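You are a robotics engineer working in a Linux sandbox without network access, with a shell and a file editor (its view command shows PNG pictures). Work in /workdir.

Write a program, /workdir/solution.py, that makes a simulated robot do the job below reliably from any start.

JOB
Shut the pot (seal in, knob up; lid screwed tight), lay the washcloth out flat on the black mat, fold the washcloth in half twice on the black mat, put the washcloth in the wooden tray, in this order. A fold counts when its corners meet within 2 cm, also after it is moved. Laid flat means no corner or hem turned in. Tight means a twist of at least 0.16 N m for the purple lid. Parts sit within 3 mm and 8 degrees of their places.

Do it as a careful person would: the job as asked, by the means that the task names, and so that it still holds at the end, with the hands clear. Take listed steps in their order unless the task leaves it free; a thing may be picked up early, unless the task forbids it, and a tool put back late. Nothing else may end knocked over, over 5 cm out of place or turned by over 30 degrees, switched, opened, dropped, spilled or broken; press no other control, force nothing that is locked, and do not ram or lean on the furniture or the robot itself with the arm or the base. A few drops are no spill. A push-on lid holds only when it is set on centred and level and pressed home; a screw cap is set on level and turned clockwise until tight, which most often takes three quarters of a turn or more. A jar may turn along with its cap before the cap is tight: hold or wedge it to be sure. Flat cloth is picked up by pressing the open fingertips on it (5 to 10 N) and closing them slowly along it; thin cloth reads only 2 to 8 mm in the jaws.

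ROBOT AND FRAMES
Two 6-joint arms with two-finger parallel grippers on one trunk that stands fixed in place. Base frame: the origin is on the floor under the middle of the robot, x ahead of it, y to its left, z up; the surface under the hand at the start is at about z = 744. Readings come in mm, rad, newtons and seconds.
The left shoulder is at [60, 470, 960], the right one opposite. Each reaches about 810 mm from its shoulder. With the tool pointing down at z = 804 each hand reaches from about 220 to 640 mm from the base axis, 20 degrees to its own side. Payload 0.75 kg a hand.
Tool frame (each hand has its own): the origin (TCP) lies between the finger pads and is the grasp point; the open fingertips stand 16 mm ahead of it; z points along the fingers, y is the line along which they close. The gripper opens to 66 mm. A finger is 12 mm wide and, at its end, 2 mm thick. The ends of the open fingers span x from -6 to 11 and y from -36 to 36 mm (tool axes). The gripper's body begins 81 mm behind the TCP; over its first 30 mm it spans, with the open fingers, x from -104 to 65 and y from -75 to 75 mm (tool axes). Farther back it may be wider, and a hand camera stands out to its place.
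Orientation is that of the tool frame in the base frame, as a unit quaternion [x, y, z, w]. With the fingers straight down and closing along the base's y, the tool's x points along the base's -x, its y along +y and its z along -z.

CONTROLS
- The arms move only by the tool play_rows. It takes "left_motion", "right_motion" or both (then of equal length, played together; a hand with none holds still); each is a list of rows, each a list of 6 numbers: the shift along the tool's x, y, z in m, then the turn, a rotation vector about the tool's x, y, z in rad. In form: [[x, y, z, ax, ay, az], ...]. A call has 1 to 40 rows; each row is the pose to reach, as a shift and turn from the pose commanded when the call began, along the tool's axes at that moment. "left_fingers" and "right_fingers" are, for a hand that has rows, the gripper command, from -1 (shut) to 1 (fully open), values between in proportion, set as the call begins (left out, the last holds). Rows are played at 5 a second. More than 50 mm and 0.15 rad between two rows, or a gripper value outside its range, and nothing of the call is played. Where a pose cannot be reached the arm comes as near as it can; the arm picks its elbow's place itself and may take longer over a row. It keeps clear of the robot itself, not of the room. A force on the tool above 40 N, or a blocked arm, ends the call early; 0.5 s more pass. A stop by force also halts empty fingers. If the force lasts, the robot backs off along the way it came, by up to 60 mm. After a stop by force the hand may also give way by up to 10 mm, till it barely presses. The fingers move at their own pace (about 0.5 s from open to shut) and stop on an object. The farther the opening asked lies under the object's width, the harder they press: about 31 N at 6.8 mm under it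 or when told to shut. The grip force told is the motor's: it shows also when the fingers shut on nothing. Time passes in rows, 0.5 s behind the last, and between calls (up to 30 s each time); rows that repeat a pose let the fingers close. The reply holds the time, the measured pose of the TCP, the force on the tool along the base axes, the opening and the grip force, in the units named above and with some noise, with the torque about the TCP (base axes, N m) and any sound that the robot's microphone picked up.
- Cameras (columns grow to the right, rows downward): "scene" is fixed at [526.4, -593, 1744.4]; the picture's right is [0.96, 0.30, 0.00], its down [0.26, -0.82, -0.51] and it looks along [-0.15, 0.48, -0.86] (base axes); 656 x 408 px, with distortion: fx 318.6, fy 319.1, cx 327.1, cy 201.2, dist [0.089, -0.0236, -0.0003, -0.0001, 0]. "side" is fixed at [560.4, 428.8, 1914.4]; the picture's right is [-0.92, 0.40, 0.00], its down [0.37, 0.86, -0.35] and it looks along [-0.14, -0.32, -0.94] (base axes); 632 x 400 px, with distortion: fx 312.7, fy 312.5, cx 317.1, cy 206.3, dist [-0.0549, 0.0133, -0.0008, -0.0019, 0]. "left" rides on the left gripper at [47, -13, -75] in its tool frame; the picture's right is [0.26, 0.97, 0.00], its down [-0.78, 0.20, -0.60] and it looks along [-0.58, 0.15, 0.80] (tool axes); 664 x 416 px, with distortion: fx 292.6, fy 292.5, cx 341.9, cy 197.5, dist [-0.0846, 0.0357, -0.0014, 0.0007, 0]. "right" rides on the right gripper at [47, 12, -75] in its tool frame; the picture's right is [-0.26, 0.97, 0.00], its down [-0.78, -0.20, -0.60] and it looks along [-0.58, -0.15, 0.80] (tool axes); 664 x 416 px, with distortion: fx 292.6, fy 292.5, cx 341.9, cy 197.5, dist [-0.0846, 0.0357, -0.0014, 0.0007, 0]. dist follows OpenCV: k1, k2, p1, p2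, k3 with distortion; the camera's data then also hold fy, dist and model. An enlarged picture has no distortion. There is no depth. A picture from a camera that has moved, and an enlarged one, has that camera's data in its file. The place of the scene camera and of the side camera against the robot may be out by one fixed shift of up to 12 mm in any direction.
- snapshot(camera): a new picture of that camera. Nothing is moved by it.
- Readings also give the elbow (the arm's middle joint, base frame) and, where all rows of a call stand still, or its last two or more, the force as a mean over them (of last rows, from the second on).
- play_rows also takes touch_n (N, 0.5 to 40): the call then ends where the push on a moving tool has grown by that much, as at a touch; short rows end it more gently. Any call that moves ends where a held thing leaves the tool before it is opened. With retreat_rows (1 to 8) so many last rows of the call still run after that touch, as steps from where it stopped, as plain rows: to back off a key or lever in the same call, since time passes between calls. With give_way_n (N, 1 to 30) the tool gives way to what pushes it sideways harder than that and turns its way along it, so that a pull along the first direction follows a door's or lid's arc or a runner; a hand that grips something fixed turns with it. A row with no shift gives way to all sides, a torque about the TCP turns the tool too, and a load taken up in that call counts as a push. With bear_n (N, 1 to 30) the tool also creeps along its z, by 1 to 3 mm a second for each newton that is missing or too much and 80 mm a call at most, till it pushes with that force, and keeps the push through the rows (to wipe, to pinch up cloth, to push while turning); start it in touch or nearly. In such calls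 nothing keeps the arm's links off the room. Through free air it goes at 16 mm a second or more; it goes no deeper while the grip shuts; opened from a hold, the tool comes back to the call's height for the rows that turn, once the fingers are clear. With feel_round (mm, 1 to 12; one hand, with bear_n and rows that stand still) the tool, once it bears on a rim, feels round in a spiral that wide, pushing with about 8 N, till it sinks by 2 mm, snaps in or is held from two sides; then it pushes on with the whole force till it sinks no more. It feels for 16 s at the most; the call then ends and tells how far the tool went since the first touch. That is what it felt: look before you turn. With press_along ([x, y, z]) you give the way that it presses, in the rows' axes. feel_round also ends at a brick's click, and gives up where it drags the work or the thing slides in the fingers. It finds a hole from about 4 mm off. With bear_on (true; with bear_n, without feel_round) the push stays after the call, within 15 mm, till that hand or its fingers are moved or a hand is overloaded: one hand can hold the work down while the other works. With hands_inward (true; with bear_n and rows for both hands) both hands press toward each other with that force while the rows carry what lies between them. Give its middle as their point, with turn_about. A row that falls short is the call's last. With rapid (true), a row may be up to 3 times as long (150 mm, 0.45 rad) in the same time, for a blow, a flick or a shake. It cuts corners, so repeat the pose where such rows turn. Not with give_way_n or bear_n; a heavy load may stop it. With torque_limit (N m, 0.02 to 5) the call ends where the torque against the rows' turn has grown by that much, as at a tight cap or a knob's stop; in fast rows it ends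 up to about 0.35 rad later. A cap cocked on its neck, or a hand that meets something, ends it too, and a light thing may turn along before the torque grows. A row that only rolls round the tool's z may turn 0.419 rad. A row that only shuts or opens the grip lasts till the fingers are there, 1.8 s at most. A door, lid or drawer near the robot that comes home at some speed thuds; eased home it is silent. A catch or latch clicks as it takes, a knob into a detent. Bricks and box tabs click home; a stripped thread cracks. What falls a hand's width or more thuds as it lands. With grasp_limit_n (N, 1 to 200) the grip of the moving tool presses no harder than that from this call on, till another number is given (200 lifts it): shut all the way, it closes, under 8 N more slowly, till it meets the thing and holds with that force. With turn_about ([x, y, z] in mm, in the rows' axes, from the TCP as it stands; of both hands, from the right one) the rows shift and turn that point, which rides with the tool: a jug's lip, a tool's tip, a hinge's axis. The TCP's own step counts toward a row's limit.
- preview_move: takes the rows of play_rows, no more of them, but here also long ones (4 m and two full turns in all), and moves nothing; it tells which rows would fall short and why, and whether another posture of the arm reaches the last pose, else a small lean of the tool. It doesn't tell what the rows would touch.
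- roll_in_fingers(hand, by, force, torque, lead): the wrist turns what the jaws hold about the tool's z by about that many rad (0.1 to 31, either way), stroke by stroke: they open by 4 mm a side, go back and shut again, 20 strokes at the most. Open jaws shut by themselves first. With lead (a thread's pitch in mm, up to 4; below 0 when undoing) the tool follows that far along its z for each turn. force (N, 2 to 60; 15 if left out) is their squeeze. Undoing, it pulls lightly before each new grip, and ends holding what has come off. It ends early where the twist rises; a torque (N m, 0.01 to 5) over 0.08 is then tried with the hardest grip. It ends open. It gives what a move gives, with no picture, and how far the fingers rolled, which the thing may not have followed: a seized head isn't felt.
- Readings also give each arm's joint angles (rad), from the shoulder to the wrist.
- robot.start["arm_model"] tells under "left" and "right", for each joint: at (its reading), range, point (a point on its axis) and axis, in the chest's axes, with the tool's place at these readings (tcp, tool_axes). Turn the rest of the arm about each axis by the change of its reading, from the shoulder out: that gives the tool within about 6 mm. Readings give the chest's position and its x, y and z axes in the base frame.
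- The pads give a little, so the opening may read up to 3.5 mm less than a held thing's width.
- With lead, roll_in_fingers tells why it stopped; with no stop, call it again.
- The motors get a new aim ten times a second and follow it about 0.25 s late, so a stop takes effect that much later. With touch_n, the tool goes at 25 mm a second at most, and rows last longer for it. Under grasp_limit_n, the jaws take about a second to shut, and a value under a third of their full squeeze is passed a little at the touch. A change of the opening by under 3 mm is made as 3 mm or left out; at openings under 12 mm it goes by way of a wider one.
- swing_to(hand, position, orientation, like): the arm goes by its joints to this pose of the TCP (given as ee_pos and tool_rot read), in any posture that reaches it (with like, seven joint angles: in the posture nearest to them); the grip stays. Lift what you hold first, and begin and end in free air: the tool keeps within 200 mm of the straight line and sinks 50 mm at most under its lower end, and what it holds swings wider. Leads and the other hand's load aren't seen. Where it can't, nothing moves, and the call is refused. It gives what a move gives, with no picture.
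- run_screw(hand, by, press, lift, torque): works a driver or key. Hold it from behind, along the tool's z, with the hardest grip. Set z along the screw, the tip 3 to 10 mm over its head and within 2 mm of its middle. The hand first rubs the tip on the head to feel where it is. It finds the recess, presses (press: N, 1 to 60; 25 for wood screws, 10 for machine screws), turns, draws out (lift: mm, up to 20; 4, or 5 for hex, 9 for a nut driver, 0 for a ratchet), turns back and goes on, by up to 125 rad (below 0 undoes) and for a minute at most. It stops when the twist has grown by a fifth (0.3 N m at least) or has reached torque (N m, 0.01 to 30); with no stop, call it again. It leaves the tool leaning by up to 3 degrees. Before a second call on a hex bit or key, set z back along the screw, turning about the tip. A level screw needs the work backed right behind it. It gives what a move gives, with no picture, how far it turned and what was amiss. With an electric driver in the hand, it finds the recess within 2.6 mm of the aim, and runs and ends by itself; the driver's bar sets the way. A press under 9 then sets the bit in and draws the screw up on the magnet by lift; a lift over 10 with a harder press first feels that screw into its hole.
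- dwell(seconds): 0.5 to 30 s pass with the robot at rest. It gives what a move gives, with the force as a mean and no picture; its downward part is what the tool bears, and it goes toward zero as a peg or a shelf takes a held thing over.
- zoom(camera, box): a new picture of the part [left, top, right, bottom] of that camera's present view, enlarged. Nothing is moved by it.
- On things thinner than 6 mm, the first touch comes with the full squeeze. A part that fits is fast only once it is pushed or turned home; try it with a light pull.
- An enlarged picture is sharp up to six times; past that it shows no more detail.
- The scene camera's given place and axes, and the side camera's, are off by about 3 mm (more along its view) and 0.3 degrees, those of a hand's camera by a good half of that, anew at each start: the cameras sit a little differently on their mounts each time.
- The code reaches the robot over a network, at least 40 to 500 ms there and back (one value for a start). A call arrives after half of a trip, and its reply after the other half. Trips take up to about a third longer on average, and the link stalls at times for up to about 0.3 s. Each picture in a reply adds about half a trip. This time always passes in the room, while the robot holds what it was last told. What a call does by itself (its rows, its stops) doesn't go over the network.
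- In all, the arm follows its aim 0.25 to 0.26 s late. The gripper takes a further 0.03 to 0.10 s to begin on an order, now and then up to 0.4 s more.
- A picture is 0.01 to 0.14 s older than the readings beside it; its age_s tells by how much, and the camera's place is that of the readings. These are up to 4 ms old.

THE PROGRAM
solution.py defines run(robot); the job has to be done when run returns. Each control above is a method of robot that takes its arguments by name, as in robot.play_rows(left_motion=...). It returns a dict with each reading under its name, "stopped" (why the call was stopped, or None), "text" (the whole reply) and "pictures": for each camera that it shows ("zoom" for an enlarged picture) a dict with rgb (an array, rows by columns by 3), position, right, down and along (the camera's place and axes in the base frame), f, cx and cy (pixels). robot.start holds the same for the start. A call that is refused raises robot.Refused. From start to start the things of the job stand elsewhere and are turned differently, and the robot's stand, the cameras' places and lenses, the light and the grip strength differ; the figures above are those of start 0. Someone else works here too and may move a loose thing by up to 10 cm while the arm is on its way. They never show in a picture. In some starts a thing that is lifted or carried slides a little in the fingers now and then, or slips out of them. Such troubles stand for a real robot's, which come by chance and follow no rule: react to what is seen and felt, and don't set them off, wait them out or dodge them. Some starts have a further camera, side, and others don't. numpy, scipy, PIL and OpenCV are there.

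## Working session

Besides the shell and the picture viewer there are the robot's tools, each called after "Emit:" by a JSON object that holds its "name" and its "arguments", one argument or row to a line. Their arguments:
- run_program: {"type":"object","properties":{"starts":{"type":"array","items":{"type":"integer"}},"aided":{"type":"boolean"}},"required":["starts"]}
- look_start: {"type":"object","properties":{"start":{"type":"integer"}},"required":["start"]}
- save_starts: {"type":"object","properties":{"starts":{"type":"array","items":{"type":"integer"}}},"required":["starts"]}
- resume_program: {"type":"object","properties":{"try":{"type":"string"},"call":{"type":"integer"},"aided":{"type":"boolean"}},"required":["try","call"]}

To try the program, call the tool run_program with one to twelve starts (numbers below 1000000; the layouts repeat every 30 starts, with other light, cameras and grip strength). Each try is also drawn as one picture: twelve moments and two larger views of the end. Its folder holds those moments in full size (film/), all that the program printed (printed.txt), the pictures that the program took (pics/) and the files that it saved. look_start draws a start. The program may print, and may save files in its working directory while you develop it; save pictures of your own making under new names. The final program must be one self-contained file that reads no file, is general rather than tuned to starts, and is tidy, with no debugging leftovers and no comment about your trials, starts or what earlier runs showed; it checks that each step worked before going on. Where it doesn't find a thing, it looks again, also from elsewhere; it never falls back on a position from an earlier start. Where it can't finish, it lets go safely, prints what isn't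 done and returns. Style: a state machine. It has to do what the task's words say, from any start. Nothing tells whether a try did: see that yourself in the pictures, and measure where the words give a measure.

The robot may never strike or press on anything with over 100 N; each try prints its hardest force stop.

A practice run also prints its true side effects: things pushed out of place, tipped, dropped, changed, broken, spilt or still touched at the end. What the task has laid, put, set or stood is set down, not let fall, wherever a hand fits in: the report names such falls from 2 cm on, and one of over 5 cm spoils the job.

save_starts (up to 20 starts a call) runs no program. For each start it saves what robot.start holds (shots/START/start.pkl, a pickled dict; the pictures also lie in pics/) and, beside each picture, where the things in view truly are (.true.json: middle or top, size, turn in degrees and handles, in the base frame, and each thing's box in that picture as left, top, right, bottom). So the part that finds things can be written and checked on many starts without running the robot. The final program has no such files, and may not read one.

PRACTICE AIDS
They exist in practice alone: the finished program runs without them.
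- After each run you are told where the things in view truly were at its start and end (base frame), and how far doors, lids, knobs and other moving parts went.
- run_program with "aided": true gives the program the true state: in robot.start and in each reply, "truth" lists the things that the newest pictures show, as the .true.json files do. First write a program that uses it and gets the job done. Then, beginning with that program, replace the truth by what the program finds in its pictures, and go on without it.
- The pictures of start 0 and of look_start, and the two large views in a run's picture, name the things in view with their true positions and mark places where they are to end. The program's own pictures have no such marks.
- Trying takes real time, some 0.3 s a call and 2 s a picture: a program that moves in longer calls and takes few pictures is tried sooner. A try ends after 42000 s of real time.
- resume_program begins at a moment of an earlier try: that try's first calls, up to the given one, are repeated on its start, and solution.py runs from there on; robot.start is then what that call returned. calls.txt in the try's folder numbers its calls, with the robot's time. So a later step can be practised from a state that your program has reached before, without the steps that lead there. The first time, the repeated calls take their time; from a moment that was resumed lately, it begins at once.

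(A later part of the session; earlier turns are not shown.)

```bash
cd /workdir && wc -l src/*
```

```text
   111 src/10_geometry.py
   201 src/20_picture.py
   323 src/30_arm.py
    79 src/40_survey.py
    89 src/50_rounds.py
   220 src/55_pot.py
   241 src/60_clothview.py
    33 src/62_tray.py
   242 src/70_hand.py
   348 src/75_cloth.py
   156 src/90_main.py
   137 src/dev.py
  2180 total
```

```bash
cd /workdir && cat src/70_hand.py
```

```text
def stance(nip, z, yaw, lean=(0.0, 0.0)):
    """Where a hand's nip is, over the mat; which way its camera looks; which way, and how far, its fingers point out."""
    return np.r_[nip[:2], z, yaw, lean]


def stance_pose(at, nip):
    axes = tool_axes(at[3], length(at[4:]), bearing(at[4:]))
    return Pose(at[:3] + MAT_Z * UP - axes @ nip, axes)


class Pinch:
    """A planned pinch. A scoop has one fingertip on the cloth and the other beside its edge, which it slips under."""

    def __init__(self, landing, opening, inward, draw=(0.0, 0.0), press=6.0):
        self.stance, self.opening, self.inward = landing, opening, inward
        self.draw, self.press = at_height(draw, 0.0), press
        self.nip = lowest_nip(abs(landing[4:] @ heading(landing[3])))

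    @property
    def pose(self):
        return stance_pose(self.stance, self.nip)


class Hand:
    """An arm that pinches and carries cloth, led by stances."""

    # The inner fingertip lands this far inside the hem: any deeper, and the hem is pinched double and stays creased.
    SCOOP_DEPTH, SCOOP_MARGIN, SCOOP_DRAW = 19.0, 6.5, 7.0
    TIP_DEPTH = 24.5
    # Between fingertips any closer together, the cloth is too stiff to buckle.
    RIDGE_OPENING = 44.0

    def __init__(self, arm):
        self.arm = arm
        self.stance = None
        self.pinch = None
        self.nip = lowest_nip(0.0)

    @property
    def place(self):
        pose = self.arm.pose
        return pose.p + pose.R @ self.nip

    @property
    def holds(self):
        return self.pinch is not None and self.arm.opening > 0.3

    def pose(self, at):
        """The stance's pose, leaning out or back and at last drawn in as reach demands."""
        outward = heading(self.arm.azimuth(at))
        for drawn in np.arange(0, 200, 8):
            for lean in sorted(np.arange(-0.6, 1.55 - at[4:] @ outward, 0.03), key=abs):
                pose = stance_pose(at + np.r_[-drawn * outward, 0, 0, lean * outward], self.nip)
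                if self.arm.reaches(pose, self.arm.STRETCH - 5):
                    return pose
        raise Trouble(f"the {self.arm.name} hand cannot carry the cloth there")

    def level_stance(self, place, z, yaws, freedom, least_tilt=0.0, roll=np.zeros(2)):
        """The stance with both fingertips level at place but for roll, near one of these yaws; None if out of reach."""
        choices = []
        for yaw in yaws:
            yaw = self.arm.azimuth(place) + wrap(yaw - self.arm.azimuth(place))
            for change in np.arange(-freedom, freedom + 0.01, 0.1):
                for tilt in np.arange(least_tilt, 0.9, 0.05):
                    side = across(heading(yaw + change))
                    choice = stance(place, z, yaw + change, tilt * heading(yaw + change) + (roll @ side) * side)
                    if self.arm.reaches(stance_pose(choice, lowest_nip(tilt)), self.arm.STRETCH + 15):
                        cost = tilt ** 2 + 2 * change ** 2 + 0.02 * abs(yaw - self.arm.azimuth(place))
                        choices.append((cost, len(choices), choice))
                        break
        return min(choices)[2] if choices else None

    def plan_scoop(self, spot, floor, ways=(-1, 1), depth=SCOOP_DEPTH):
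        """Shuts across this spot of the cloth's outline, with the outer fingertip rolled down to the floor."""
        opening, inward = depth + self.SCOOP_MARGIN, spot.inward
        middle = spot.place + (depth - opening / 2) * inward
        yaws = [bearing(inward) + way * np.pi / 2 for way in ways]
        landing = self.level_stance(middle, floor + 1.25, yaws, 0.4, roll=1.5 / opening * inward)
        if landing is None:
            return None
        inner = across(heading(landing[3]))
        inner *= np.sign(inner @ inward)
        return Pinch(landing, opening, inward, self.SCOOP_DRAW * inner)

    def plan_ridge(self, spot, depth, z, way, least_tilt=0.0):
        """Shuts along the rim, so that the cloth rises in a ridge. way is 1 with the camera looking inwards, else -1."""
        landing = self.level_stance(spot.place + depth * spot.inward, z, [bearing(way * spot.inward)], 0.1, least_tilt)
        return None if landing is None else Pinch(landing, self.RIDGE_OPENING, spot.inward)

    def plan_clamp(self, spot, z):
        """Shuts across a thick, rounded fold from just over the cloth, and so takes all of its layers."""
        landing = self.level_stance(spot.place + 4 * spot.inward, z, [bearing(spot.inward) - np.pi / 2], 0.1)
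        return None if landing is None else Pinch(landing, self.RIDGE_OPENING, spot.inward, press=0.0)


class Hem:
    """A hem that both hands hold by its scooped corners.

    Its axis is the bearing from the right hand to the left. A hand's flip tells how far the cloth has swung
    over under it: SAME_FACE as it was scooped, HANGING, or TURNED_OVER."""

    SAME_FACE, HANGING, TURNED_OVER = -1.0, 0.0, 1.0

    def __init__(self, corners, ways):
        """ways: for each hand, which way this hem ran from its corner when that was scooped."""
        self.width = CLOTH_SIDE
        self.sides, self.yaws, self.twists = {}, {}, {}
        for hand, way in ways.items():
            corner, pinch = corners[hand], hand.pinch
            side = self.sides[hand] = np.sign(across(way) @ corner.inward)
            self.width -= max((pinch.stance[:2] - corner.place) @ way, 8.0)
            self.yaws[hand] = pinch.stance[3] - bearing(pinch.inward) + side * np.pi / 2
            self.twists[hand] = side * np.clip(np.arcsin(np.clip(way @ pinch.inward, -1, 1)), 0.0, 1.1)

    def stances(self, middle, z, axis, flips=HANGING):
        found = {}
        for hand, twist in self.twists.items():
            hanging = wrap(self.yaws[hand] + axis + (hand.arm.side + 1) * np.pi / 2)
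            flip = flips[hand] if isinstance(flips, dict) else flips
            found[hand] = stance(middle + hand.arm.side * self.width / 2 * heading(axis), z, hanging + flip * twist)
        return found

    def trailing(self):
        """The flips with which the cloth lies to the right of the axis."""
        return {hand: self.SAME_FACE if side == hand.arm.side else self.TURNED_OVER
                for hand, side in self.sides.items()}


class Hands:
    """What both hands do with cloth."""

    GRIP, LOOSE = 30.0, 26.0

    def __init__(self, rig):
        self.rig = rig
        self.left, self.right = self.both = Hand(rig.left), Hand(rig.right)

    def hover(self, pinches):
        """Brings each open hand over the place of its pinch, a little back so that its camera sees that."""
        if None in pinches.values():
            raise Trouble("the cloth is out of reach")
        paths = {}
        for hand, pinch in pinches.items():
            goal = pinch.pose
            above = within_reach(hand.arm, goal.shifted(at_height(-20 * heading(pinch.stance[3]), 10.0) - 62 * goal.R[:, 2]))
            paths[hand.arm] = [halfway(hand.arm, hand.arm.pose, above), above]
        if self.rig.move(paths, openings={arm: FULL_OPENING for arm in paths}, rest=2):
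            raise Trouble("the hand did not get to the cloth")

    def land(self, pinches):
        """Presses the open fingertips down for each hand's pinch, all at once."""
        if None in pinches.values():
            raise Trouble("the cloth is out of reach")
        approach, landing = {}, {}
        for hand, pinch in pinches.items():
            arm, goal = hand.arm, pinch.pose
            pressed = arm.pushing(goal, -pinch.press * UP)
            approach[arm] = [goal.shifted(10 * UP - 22 * goal.R[:, 2]), arm.pushing(goal, 12 * UP), arm.pushing(goal, 5 * UP)]
            landing[arm] = [arm.pushing(goal, 2 * UP), goal, pressed, pressed.shifted(pinch.draw)]
        if (self.rig.move(approach, openings={hand.arm: pinch.opening for hand, pinch in pinches.items()}, rest=1)
                or self.rig.move(landing, speed=30, rest=1, touching=True)):
            raise Trouble("the hand did not get to the cloth")

    def pinch(self, pinches):
        """Lands the fingertips and shuts them."""
        self.land(pinches)
        for hand, pinch in pinches.items():
            hand.pinch, hand.nip = pinch, pinch.nip
            log("  landed", hand.arm.name, pinch.stance[:3], "off", hand.place - pinch.stance[:3] - MAT_Z * UP, "yaw", np.degrees(pinch.stance[3]), "lean", np.degrees(pinch.stance[4:]), "roll", np.degrees(hand.arm.pose.R[:2, 2] @ pinch.inward), hand.arm.force)  # DEV
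        self.rig.shut([hand.arm for hand in pinches], self.GRIP)
        for hand, pinch in pinches.items():
            hand.stance = np.r_[hand.place - MAT_Z * UP, pinch.stance[3:]]
            log("  shut", hand.arm.name, hand.arm.opening, "moved", hand.stance[:3] - pinch.stance[:3], "roll", np.degrees(hand.arm.pose.R[:2, 2] @ pinch.inward), hand.arm.force)  # DEV
        peek(self.rig, [hand.arm for hand in pinches])  # DEV

    def carry(self, stops, speed=150.0, rest=1):
        """Leads the hands, in step, through the stops; each stop gives their stances."""
        hands = list(stops[0])
        goals = {hand.arm: [] for hand in hands}
        for stop in stops:
            changes = np.array([stop[hand] - hand.stance for hand in hands])
            steps = int(max(np.abs(changes[:, :3]).max() / 60, np.abs(changes[:, 3:]).max() / 0.4)) + 1
            for hand in hands:
                goals[hand.arm] += [hand.pose(s) for s in np.linspace(hand.stance, stop[hand], steps + 1)[1:]]
                hand.stance = stop[hand]
        stopped = self.rig.move(goals, speed=speed, rest=rest)
        for hand in hands: log("  carried", hand.arm.name, hand.arm.opening, hand.place - MAT_Z * UP, "off", hand.place - hand.stance[:3] - MAT_Z * UP, "yaw", np.degrees(hand.stance[3]), "tilt", np.degrees(tilt_of(hand.arm.pose.R)))  # DEV
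        if stopped or not all(hand.holds for hand in hands):
            raise Trouble("the cloth slipped or the hand was stopped")

    def raised(self, hands, by):
        return {hand: hand.stance + [0, 0, by, 0, 0, 0] for hand in hands}

    def release(self, hands, opening=32.0):
        """Opens the fingers and lifts them off the cloth."""
        arms = [hand.arm for hand in hands]
        self.rig.still(arms, 2, {arm: opening for arm in arms})
        for hand in hands:
            hand.pinch = None
        self.rig.move({arm: within_reach(arm, arm.pose.shifted(60 * UP)) for arm in arms}, speed=80)

    def lay_corners(self, outward):
        """Lets the scooped corners go and brushes each over, across the fingers and outwards."""
        self.rig.still([hand.arm for hand in self.both], 2, {hand.arm: self.LOOSE for hand in self.both})
        paths = {}
        for hand in self.both:
            hand.pinch = None
            way = across(heading(hand.stance[3]))
            way *= np.sign(way @ outward)
            low = 5 + abs(hand.arm.pose.R[2, 1]) * self.LOOSE / 2
            paths[hand.arm] = [hand.pose(np.r_[hand.stance[:2] + distance * way, height, hand.stance[3:]])
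                               for distance, height in ((4, low), (20, low), (24, low + 60))]
        self.rig.move(paths, speed=70)

    def push(self, hand, pinch, distance):
        """Lands the open fingertips as for this pinch and slides the top layer inwards with them."""
        arm, way = hand.arm, at_height(pinch.inward, 0.0)
        self.land({hand: pinch})
        start, aim = arm.pose.tip, distance
        for _ in range(3):
            goal = pinch.pose.shifted(aim * way)
            if self.rig.move({arm: arm.pushing(goal, 1.8 * way - 3 * UP)}, speed=30, rest=2, touching=True):
                raise Trouble("the hand was stopped on the cloth")
            short = distance - (arm.pose.tip - start) @ way
            log("  slid", arm.pose.tip - start, arm.force)  # DEV
            if short < 4:
                break
            aim += short
        here = Pose(arm.pose.p, goal.R)
        self.rig.move({arm: [here.shifted(5 * UP), here.shifted(30 * UP)]}, speed=60)

    def set_down(self, mat):
        """Lowers whatever is still held, and lets go."""
        hands = [hand for hand in self.both if hand.pinch is not None]
        lower = {hand: stance(mat.place(np.clip(mat.local(hand.place), -MAT_HALF, MAT_HALF)), 25, hand.stance[3])
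                 for hand in hands if hand.holds and hand.place[2] > MAT_Z + 45}
        if lower:
            self.rig.move({hand.arm: hand.pose(at) for hand, at in lower.items()}, speed=120)
        if hands:
            self.release(hands)
```

```bash
cd /workdir && cat src/75_cloth.py
```

```text
class ClothWork:
    """Spreads, folds and stows the cloth."""

    LEFTWARDS = np.pi / 2
    NEARER, RIGHTWARDS = np.array([-1.0, 0.0]), np.array([0.0, -1.0])
    PUSH, BARE_DEPTH, LEAN_APART = 17.0, 3.5, 0.35

    def __init__(self, rig, mat, pot):
        self.rig, self.mat, self.pot = rig, mat, pot
        self.hands = Hands(rig)
        self.left, self.right = self.hands.both
        self.lead, self.helper = self.hands.both
        self.view = self.sheet = self.hem = self.tail = self.tail_place = self.tray = None
        self.hanging = 0.0
        self.tried = []

    def see(self, cameras, centre, half, z=CLOTH_Z):
        """The cloth round centre, as these cameras show it from where they are."""
        plan = Plan(centre, half, 1.0 if np.max(half) < 160 else 1.5)
        box = at_height(plan.xy[::10, ::10].reshape(-1, 2), z)
        view = ClothView(plan, [self.rig.look_at(camera, box) for camera in cameras], z)
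        log_cloth(self.rig)  # DEV
        return view

    def watch(self, hands, centre, half, z=CLOTH_Z):
        """The cloth round centre, seen from above by these hands and by the scene camera."""
        arms = [hand.arm for hand in hands]
        self.rig.move({arm: [lifted(arm, 860), halfway(arm, lifted(arm, 860), watch_pose(arm, centre)),
                             watch_pose(arm, centre)] for arm in arms},
                      speed=200, rest=2, openings={arm: FULL_OPENING for arm in arms})
        view = self.see([arm.name for arm in arms] + ["scene"], centre, half, z)
        if not view.found:
            raise Trouble("the cloth is not where it was")
        return view

    def locate(self):
        """Where the cloth lies, roughly."""
        park(self.rig)
        scene = self.rig.look("scene")
        self.mat = find_mat(scene) or self.mat
        plan = Plan(self.mat.place([30, 0]), [280, 620], 3)
        view = ClothView(plan, [scene])
        for arm, side in ((self.rig.left, 380), (self.rig.right, -380), (self.rig.left, 0)):
            if not view.found:
                self.rig.move({arm: watch_pose(arm, self.mat.place([0, side]))}, speed=200, rest=2)
                view = ClothView(plan, [self.rig.look(arm.name)])
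        if not view.found:
            raise Trouble("the cloth was not found")
        return view.middle

    def look(self, centre=None, half=260):
        centre = self.locate() if centre is None else centre
        hands = [hand for hand in self.hands.both if hand.arm.side * centre[1] > -200]
        self.view = self.watch(hands, centre, half)
        self.sheet = Sheet(self.view)

    def floor(self, spot):
        """The height of what the cloth lies on at this spot, over the mat's."""
        if self.tray is not None and (np.abs(self.tray.local(spot.place)) < TRAY_HALF).all():
            return TRAY_FLOOR_Z - MAT_Z
        on_mat = any(self.mat.holds(spot.place + depth * spot.inward, -3) for depth in (-8, Hand.SCOOP_DEPTH))
        return 0.0 if on_mat else TABLE_Z - MAT_Z

    def look_closely(self, spots, plan, z=CLOTH_Z):
        """Brings each hand over its spot, as plan(hand, spot) tells; returns the spots as they show from there."""
        self.hands.hover({hand: plan(hand, spot) for hand, spot in spots.items()})
        seen = {}
        for hand, spot in spots.items():
            view = self.see([hand.arm.name], spot.place + 20 * spot.inward, 80, z)
            seen[hand] = spot.seen_in(view) if view.found else None
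            if seen[hand] is None:
                raise Trouble("from close by the cloth does not look as it did")
            log("  close look", hand.arm.name, spot.place, seen[hand].place - spot.place, "err", corner_error(self.rig, seen[hand].place))  # DEV
        return seen

    def take(self, spots, plan, z=CLOTH_Z):
        """Pinches each hand's spot as plan(hand, spot) tells, after a close look; returns the spots as seen then."""
        spots, empty = dict(spots), list(spots)
        for _ in range(3):
            spots.update(self.look_closely({hand: spots[hand] for hand in empty}, plan, z))
            self.hands.pinch({hand: plan(hand, spots[hand]) for hand in empty})
            empty = [hand for hand in empty if not hand.holds]
            if not empty:
                return spots
            self.hands.release(empty)
        raise Trouble("the fingers closed on nothing")

    def take_tip(self, hand, corner, way):
        def plan(hand, corner):
            return hand.plan_scoop(corner.tip, self.floor(corner), (way,), Hand.TIP_DEPTH)

        return self.take({hand: corner}, plan)[hand]

    def edges(self):
        """Places to pick the cloth up by. Best is a hem beside a corner: it then hangs with one corner lowest."""
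        view, choices = self.view, []
        for corner in view.true_corners:
            for way, run in zip((1, -1), corner.hems):
                if run >= 54:
                    distance = min(run - 12, 78)
                    choices.append((400 + 50 * corner.score + distance, Edge(corner.view, corner.index + way * distance // 2)))
        for index in range(0, len(view.outline), 8):
            beside = view.along(index, np.arange(-24, 25, 4))
            if view.clear[index] and all(length(corner.place - beside[6]) > 50 for corner in view.corners):
                choices.append((length(beside[6] - view.middle) - 12 * fit_line(beside)[2], Edge(view, index)))
        return [edge for _, edge in sorted(choices, key=lambda choice: -choice[0])
                if length(edge.place - self.pot[:2]) > 75 and all(length(edge.place - p) > 25 for p in self.tried[-3:])]

    def pick_up(self):
        """Takes the cloth by an edge, with the hand that leans least for it, and lifts it clear."""
        def plan(hand, edge):
            return hand.plan_scoop(edge, self.floor(edge), depth=Hand.TIP_DEPTH)

        for edge in self.edges():
            pinches = {hand: plan(hand, edge) for hand in self.hands.both}
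            leans = {hand: length(pinch.stance[4:]) for hand, pinch in pinches.items() if pinch is not None}
            if leans:
                break
        else:
            raise Trouble("the cloth is out of reach")
        self.tried.append(edge.place)
        self.lead, self.helper = self.hands.both[::1 if min(leans, key=leans.get) is self.left else -1]
        park(self.rig, [self.helper.arm])
        self.take({self.lead: edge}, plan)
        self.hands.carry([self.hands.raised([self.lead], 60),
                          {self.lead: stance(self.view.middle, 400, self.lead.stance[3])}], 180)

    def trail(self):
        """Lets the cloth hang and drags it over the mat, so that its lowest corner trails flat before the other hand.

        Returns whether it hung long enough to be stretched between that corner and the hand."""
        hand, eye, side = self.lead, self.helper.arm, self.lead.arm.side
        x, y = self.mat.centre
        place = np.array([x - 110, y / 2 + side * 60])
        self.hands.carry([{hand: stance(place, 450, hand.arm.azimuth(place))}], 180)
        self.rig.move({eye: aim_pose(eye, eye.shoulder + [230, side * 40, -10], hand.place - 260 * UP)}, speed=200, rest=2)
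        self.hanging = hanging = hanging_length(self.rig.look(eye.name), hand.place)
        log("HANG", hand.arm.name, self.hanging, hang_truth(self.rig, hand.place))  # DEV
        if hanging < 120:
            raise Trouble("the cloth does not hang from the hand")
        park(self.rig, [eye])
        self.tail_place = np.array([np.clip(x - 140, 350, 420), np.clip(-side * 60, y - 110, y + 110)])
        way = heading(side * np.arcsin(min((170 + side * (y - self.tail_place[1])) / 360, 0.7)))

        def dragged(distance, z):
            return {hand: stance(self.tail_place + distance * way, z, hand.stance[3])}

        self.hands.carry([dragged(-130, hanging + 30)], 180, rest=3)
        self.hands.carry([dragged(10, hanging - 45), dragged(hanging - 50, 90), dragged(hanging - 10, 20)])
        return hanging > 285

    def stretch(self):
        """Takes the trailing corner too and drags the cloth sideways on, so that a neighbouring corner trails."""
        head, hands = self.lead.place[:2], self.hands
        view = self.watch([self.helper], 0.8 * self.tail_place + 0.2 * head, 190)
        ends = [corner for corner in view.true_corners + view.corners
                if length(corner.place - head) > np.linalg.norm(view.outline - head, axis=1).max() - 20]
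        if not ends:
            raise Trouble("no corner trails")
        self.tail = self.take_tip(self.helper, ends[0], -self.lead.arm.side)
        span = self.left.stance[:2] - self.right.stance[:2]
        width, turned = max(length(span), self.hanging - 20), self.LEFTWARDS - bearing(span)
        yaws = {hand: hand.stance[3] + turned for hand in hands.both}
        x, y = np.clip(self.mat.centre[0] - 220, 265, 330), self.mat.centre[1] - 5

        def dragged(distance, z):
            return {hand: stance([x + distance, y + hand.arm.side * width / 2], z, yaw) for hand, yaw in yaws.items()}

        hands.carry([hands.raised(yaws, 180), dragged(0, 280)], rest=4)
        hands.carry([dragged(120, 185), dragged(300, 70), dragged(340, 20)])
        hands.release([self.lead])

    def take_neighbour(self):
        """Takes the corner that now trails; the stripes tell which hem joins it to the one that is held."""
        held, side = self.helper.place[:2], self.lead.arm.side
        view = self.watch([self.lead], held + [-170, side * 150], 200)
        corners = [corner for corner in view.true_corners + view.corners
                   if 220 < length(corner.place - held) < 310 and (corner.legs @ unit(held - corner.place)).max() > 0.85]
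        if not corners:
            raise Trouble("no second corner trails")
        corner = min(corners, key=lambda corner: corner.place[0] - 60 * corner.score)
        corner = self.take_tip(self.lead, corner, -side)
        leg = corner.leg_along(held - corner.place)
        tail_leg = self.tail.striped if leg == corner.striped else 1 - self.tail.striped
        self.hem = Hem({self.lead: corner, self.helper: self.tail},
                       {self.lead: corner.legs[leg], self.helper: self.tail.legs[tail_leg]})

    def take_hem(self):
        """Takes a hem of a cloth that lies nearly open, beside its best two corners; False if none is within reach."""
        def way(hand, corner):
            return corner.leg_along(hand.arm.side * (b.place - a.place))

        def plan(hand, corner):
            spot = corner.beside(way(hand, corner))
            turn_of_hand = -np.sign(across(hand.arm.side * (b.place - a.place)) @ corner.inward)
            return hand.plan_scoop(spot, self.floor(spot), (turn_of_hand,))

        corners = self.sheet.corners if self.sheet.measures(CLOTH_SIDE, CLOTH_SIDE, 25, 20, 25) else self.view.true_corners
        pairs = [(a, b) for a in corners for b in corners
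                 if 235 < length(a.place - b.place) < CLOTH_SIDE + 20 and a.place[1] > b.place[1] + 100]
        for a, b in sorted(pairs, key=lambda pair: sum(max(c.gap, 6) - c.place[0] / 1000 for c in pair)):
            if plan(self.left, a) is not None and plan(self.right, b) is not None:
                taken = self.take({self.left: a, self.right: b}, plan)
                self.hem = Hem(taken, {hand: corner.legs[way(hand, corner)] for hand, corner in taken.items()})
                return True
        return False

    @property
    def flat_place(self):
        """Where the middle of the open cloth is to lie: on the mat, and within both hands' reach."""
        return np.maximum(self.mat.centre - 45, [470, 0])

    def lay(self):
        """Lets the cloth hang by its hem and draws it flat over the mat, towards the robot."""
        hem, (x, y) = self.hem, self.flat_place
        near = x - CLOTH_SIDE / 2 + Hand.SCOOP_DEPTH
        far = min(near + 370, 745)

        def at(x, z, flips=Hem.HANGING):
            return hem.stances(np.array([x, y]), z, self.LEFTWARDS, flips)

        self.hands.carry([self.hands.raised(self.hands.both, 120), at(x, 310), at(far, 320)], rest=5)
        show_hands(self.rig, "hem", 200)  # DEV
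        self.hands.carry([at(far - 10, 280), at(far - 80, 235), at(near + 50, 55, hem.trailing()),
                          at(near, 8, hem.trailing())], 130)
        self.hands.lay_corners(self.NEARER)
        self.look(self.flat_place, 210)

    @property
    def lies_flat(self):
        """Whether the cloth lies open on the mat, square to the robot, with no corner or hem turned in."""
        return (self.sheet.measures(CLOTH_SIDE, CLOTH_SIDE, 13, 12, 8) and abs(self.sheet.turn) < 0.3
                and self.lies_on_mat and length(self.sheet.middle - self.flat_place) < 75)

    @property
    def lies_on_mat(self):
        return all(self.mat.holds(place, -3) for place in self.sheet.places)

    @property
    def lies_halved(self):
        return self.sheet.measures(CLOTH_SIDE / 2, CLOTH_SIDE, 12, 10, 12) and abs(self.sheet.turn) < 0.3

    @property
    def lies_quartered(self):
        return self.sheet.measures(CLOTH_SIDE / 2, CLOTH_SIDE / 2, 18, 14, 14)

    def lay_fold(self, end, way):
        """Lifts the ridge that both hands hold, so that the halves hang together, and draws them along way to end."""
        hands, run = self.hands, 195
        span = self.left.stance[:2] - self.right.stance[:2]
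        turned = wrap(bearing(way) - np.pi / 2 - bearing(span), np.pi)
        axis, first = heading(bearing(span) + turned), {hand: hand.stance for hand in hands.both}

        def at(back, z):
            return {hand: stance(end - back * way + hand.arm.side * length(span) / 2 * axis, z, start[3] + turned, start[4:])
                    for hand, start in first.items()}

        hands.carry([hands.raised(first, 60), hands.raised(first, 175), at(run, 175)], 120, rest=4)
        show_hands(self.rig, "hang", 130); rel(self.rig, "hang")  # DEV
        hands.carry([at(run - 10, 135), at(run - 60, 98), at(45, 42), at(0, 14)], 100, rest=2)
        hands.release(hands.both)

    def fold_once(self):
        """Pinches up the middle of both side hems and lays the fold towards the robot."""
        sheet = self.sheet
        rel(self.rig, "flat")  # DEV
        self.take({self.left: Spot.between(sheet.far_left, sheet.near_left),
                   self.right: Spot.between(sheet.near_right, sheet.far_right)},
                  lambda hand, spot: hand.plan_ridge(spot, 12, 1.5, 1))
        end = np.array([max(self.mat.centre[0] - 185, 345), 45.0])
        self.lay_fold(end, self.NEARER)
        self.look(end - 60 * self.NEARER, [140, 210])
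        rel(self.rig, "fold1"); shots(self.rig, "fold1", self.sheet.places)  # DEV
        if not (self.lies_halved and self.lies_on_mat):
            raise Trouble("the first fold is not neat")

    def fold_twice(self):
        """Pinches up the middle of both long sides and lays the fold towards the tray.

        At the open side the fingers get only the layer that they touch, so the top one is pushed back to bare a strip
        of the lower one. The right hand, nearer the robot, leans back to make room for the left."""
        def plan(hand, spot):
            if hand is left:
                return hand.plan_ridge(spot, self.BARE_DEPTH, 3, -1, 0.15)
            return hand.plan_ridge(spot, 7, 3, 1, length(pushing.stance[4:]) + self.LEAN_APART)

        sheet, left, right = self.sheet, self.left, self.right
        spots = self.look_closely({left: Spot.between(sheet.far_right, sheet.far_left)}, plan, CLOTH_Z + 2)
        pushing = left.plan_ridge(spots[left], 12, 3, -1, 0.15)
        self.hands.push(left, pushing, self.PUSH)
        spots[right] = Spot.between(sheet.near_left, sheet.near_right)
        spots = self.look_closely(spots, plan, CLOTH_Z + 1)
        rel(self.rig, "pushed"); shots(self.rig, "pushed", [spots[left].place])  # DEV
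        self.hands.pinch({hand: plan(hand, spot) for hand, spot in spots.items()})
        rel(self.rig, "pinched")  # DEV
        corner = sheet.far_right
        inward = unit(sheet.far_left.place - corner.place)
        view = self.see(["scene"], corner.place + 30 * corner.inward, 80, CLOTH_Z + 2)
        log("  END MOVED", view.found and (SheetCorner(view, -corner.inward).place - corner.place) @ inward)  # DEV
        end = np.array([sheet.middle[0], -25.0])
        self.lay_fold(end, self.RIGHTWARDS)
        self.look(end - 60 * self.RIGHTWARDS, 150)
        rel(self.rig, "fold2"); shots(self.rig, "fold2", self.sheet.places)  # DEV
        if not (self.lies_quartered and self.lies_on_mat):
            raise Trouble("the second fold is not neat")

    def find_tray(self):
        pictures = [self.rig.look("scene")]
        if self.right.pinch is None:
            arm = self.rig.right
            self.rig.move({arm: watch_pose(arm, self.mat.place([20, -380]))}, speed=200, rest=2)
            pictures.append(self.rig.look(arm.name))
        return find_tray(pictures, self.mat)

    def stow(self):
        """Takes the second fold by its middle and draws the cloth, low, over the rim and into the tray."""
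        hand, hands, sheet = self.right, self.hands, self.sheet
        park(self.rig, [self.rig.left])
        self.tray = self.find_tray()
        if self.tray is None:
            raise Trouble("the tray was not found")
        self.take({hand: Spot.between(sheet.near_right, sheet.far_right)},
                  lambda hand, spot: hand.plan_clamp(spot, 9), CLOTH_Z + 6)
        rel(self.rig, "clamped")  # DEV
        first = hand.stance

        def at(distance, z):
            return {hand: stance(self.tray.place([along, -distance]), z, self.tray.yaw)}

        hands.carry([{hand: first + [0, -5, 15, 0, 0, 0]}, {hand: first + [0, -40, 41, 0, 0, 0]}], 80)
        tray = self.find_tray()
        if tray is not None and length(tray.centre - self.tray.centre) > 20:
            self.tray = tray
        along = np.clip(self.tray.local(first[:2])[0], -55, 55)
        hands.carry([at(-200, 50), at(-50, 50), at(30, 40), at(62, 16)], 90, rest=2)
        hands.release([hand])

    def check_stowed(self):
        self.view = self.watch([self.right], self.tray.centre, 190, TRAY_FLOOR_Z + 4)
        self.sheet = Sheet(self.view)
        self.tray = self.find_tray() or self.tray
        if not (np.abs(self.tray.local(self.sheet.places)) < TRAY_HALF + 8).all():
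            raise Trouble("the cloth does not lie within the tray")
        rel(self.rig, "stowed"); shots(self.rig, "stowed", self.sheet.places)  # DEV
        if not self.lies_quartered:
            raise Trouble("the folds have come apart")
```

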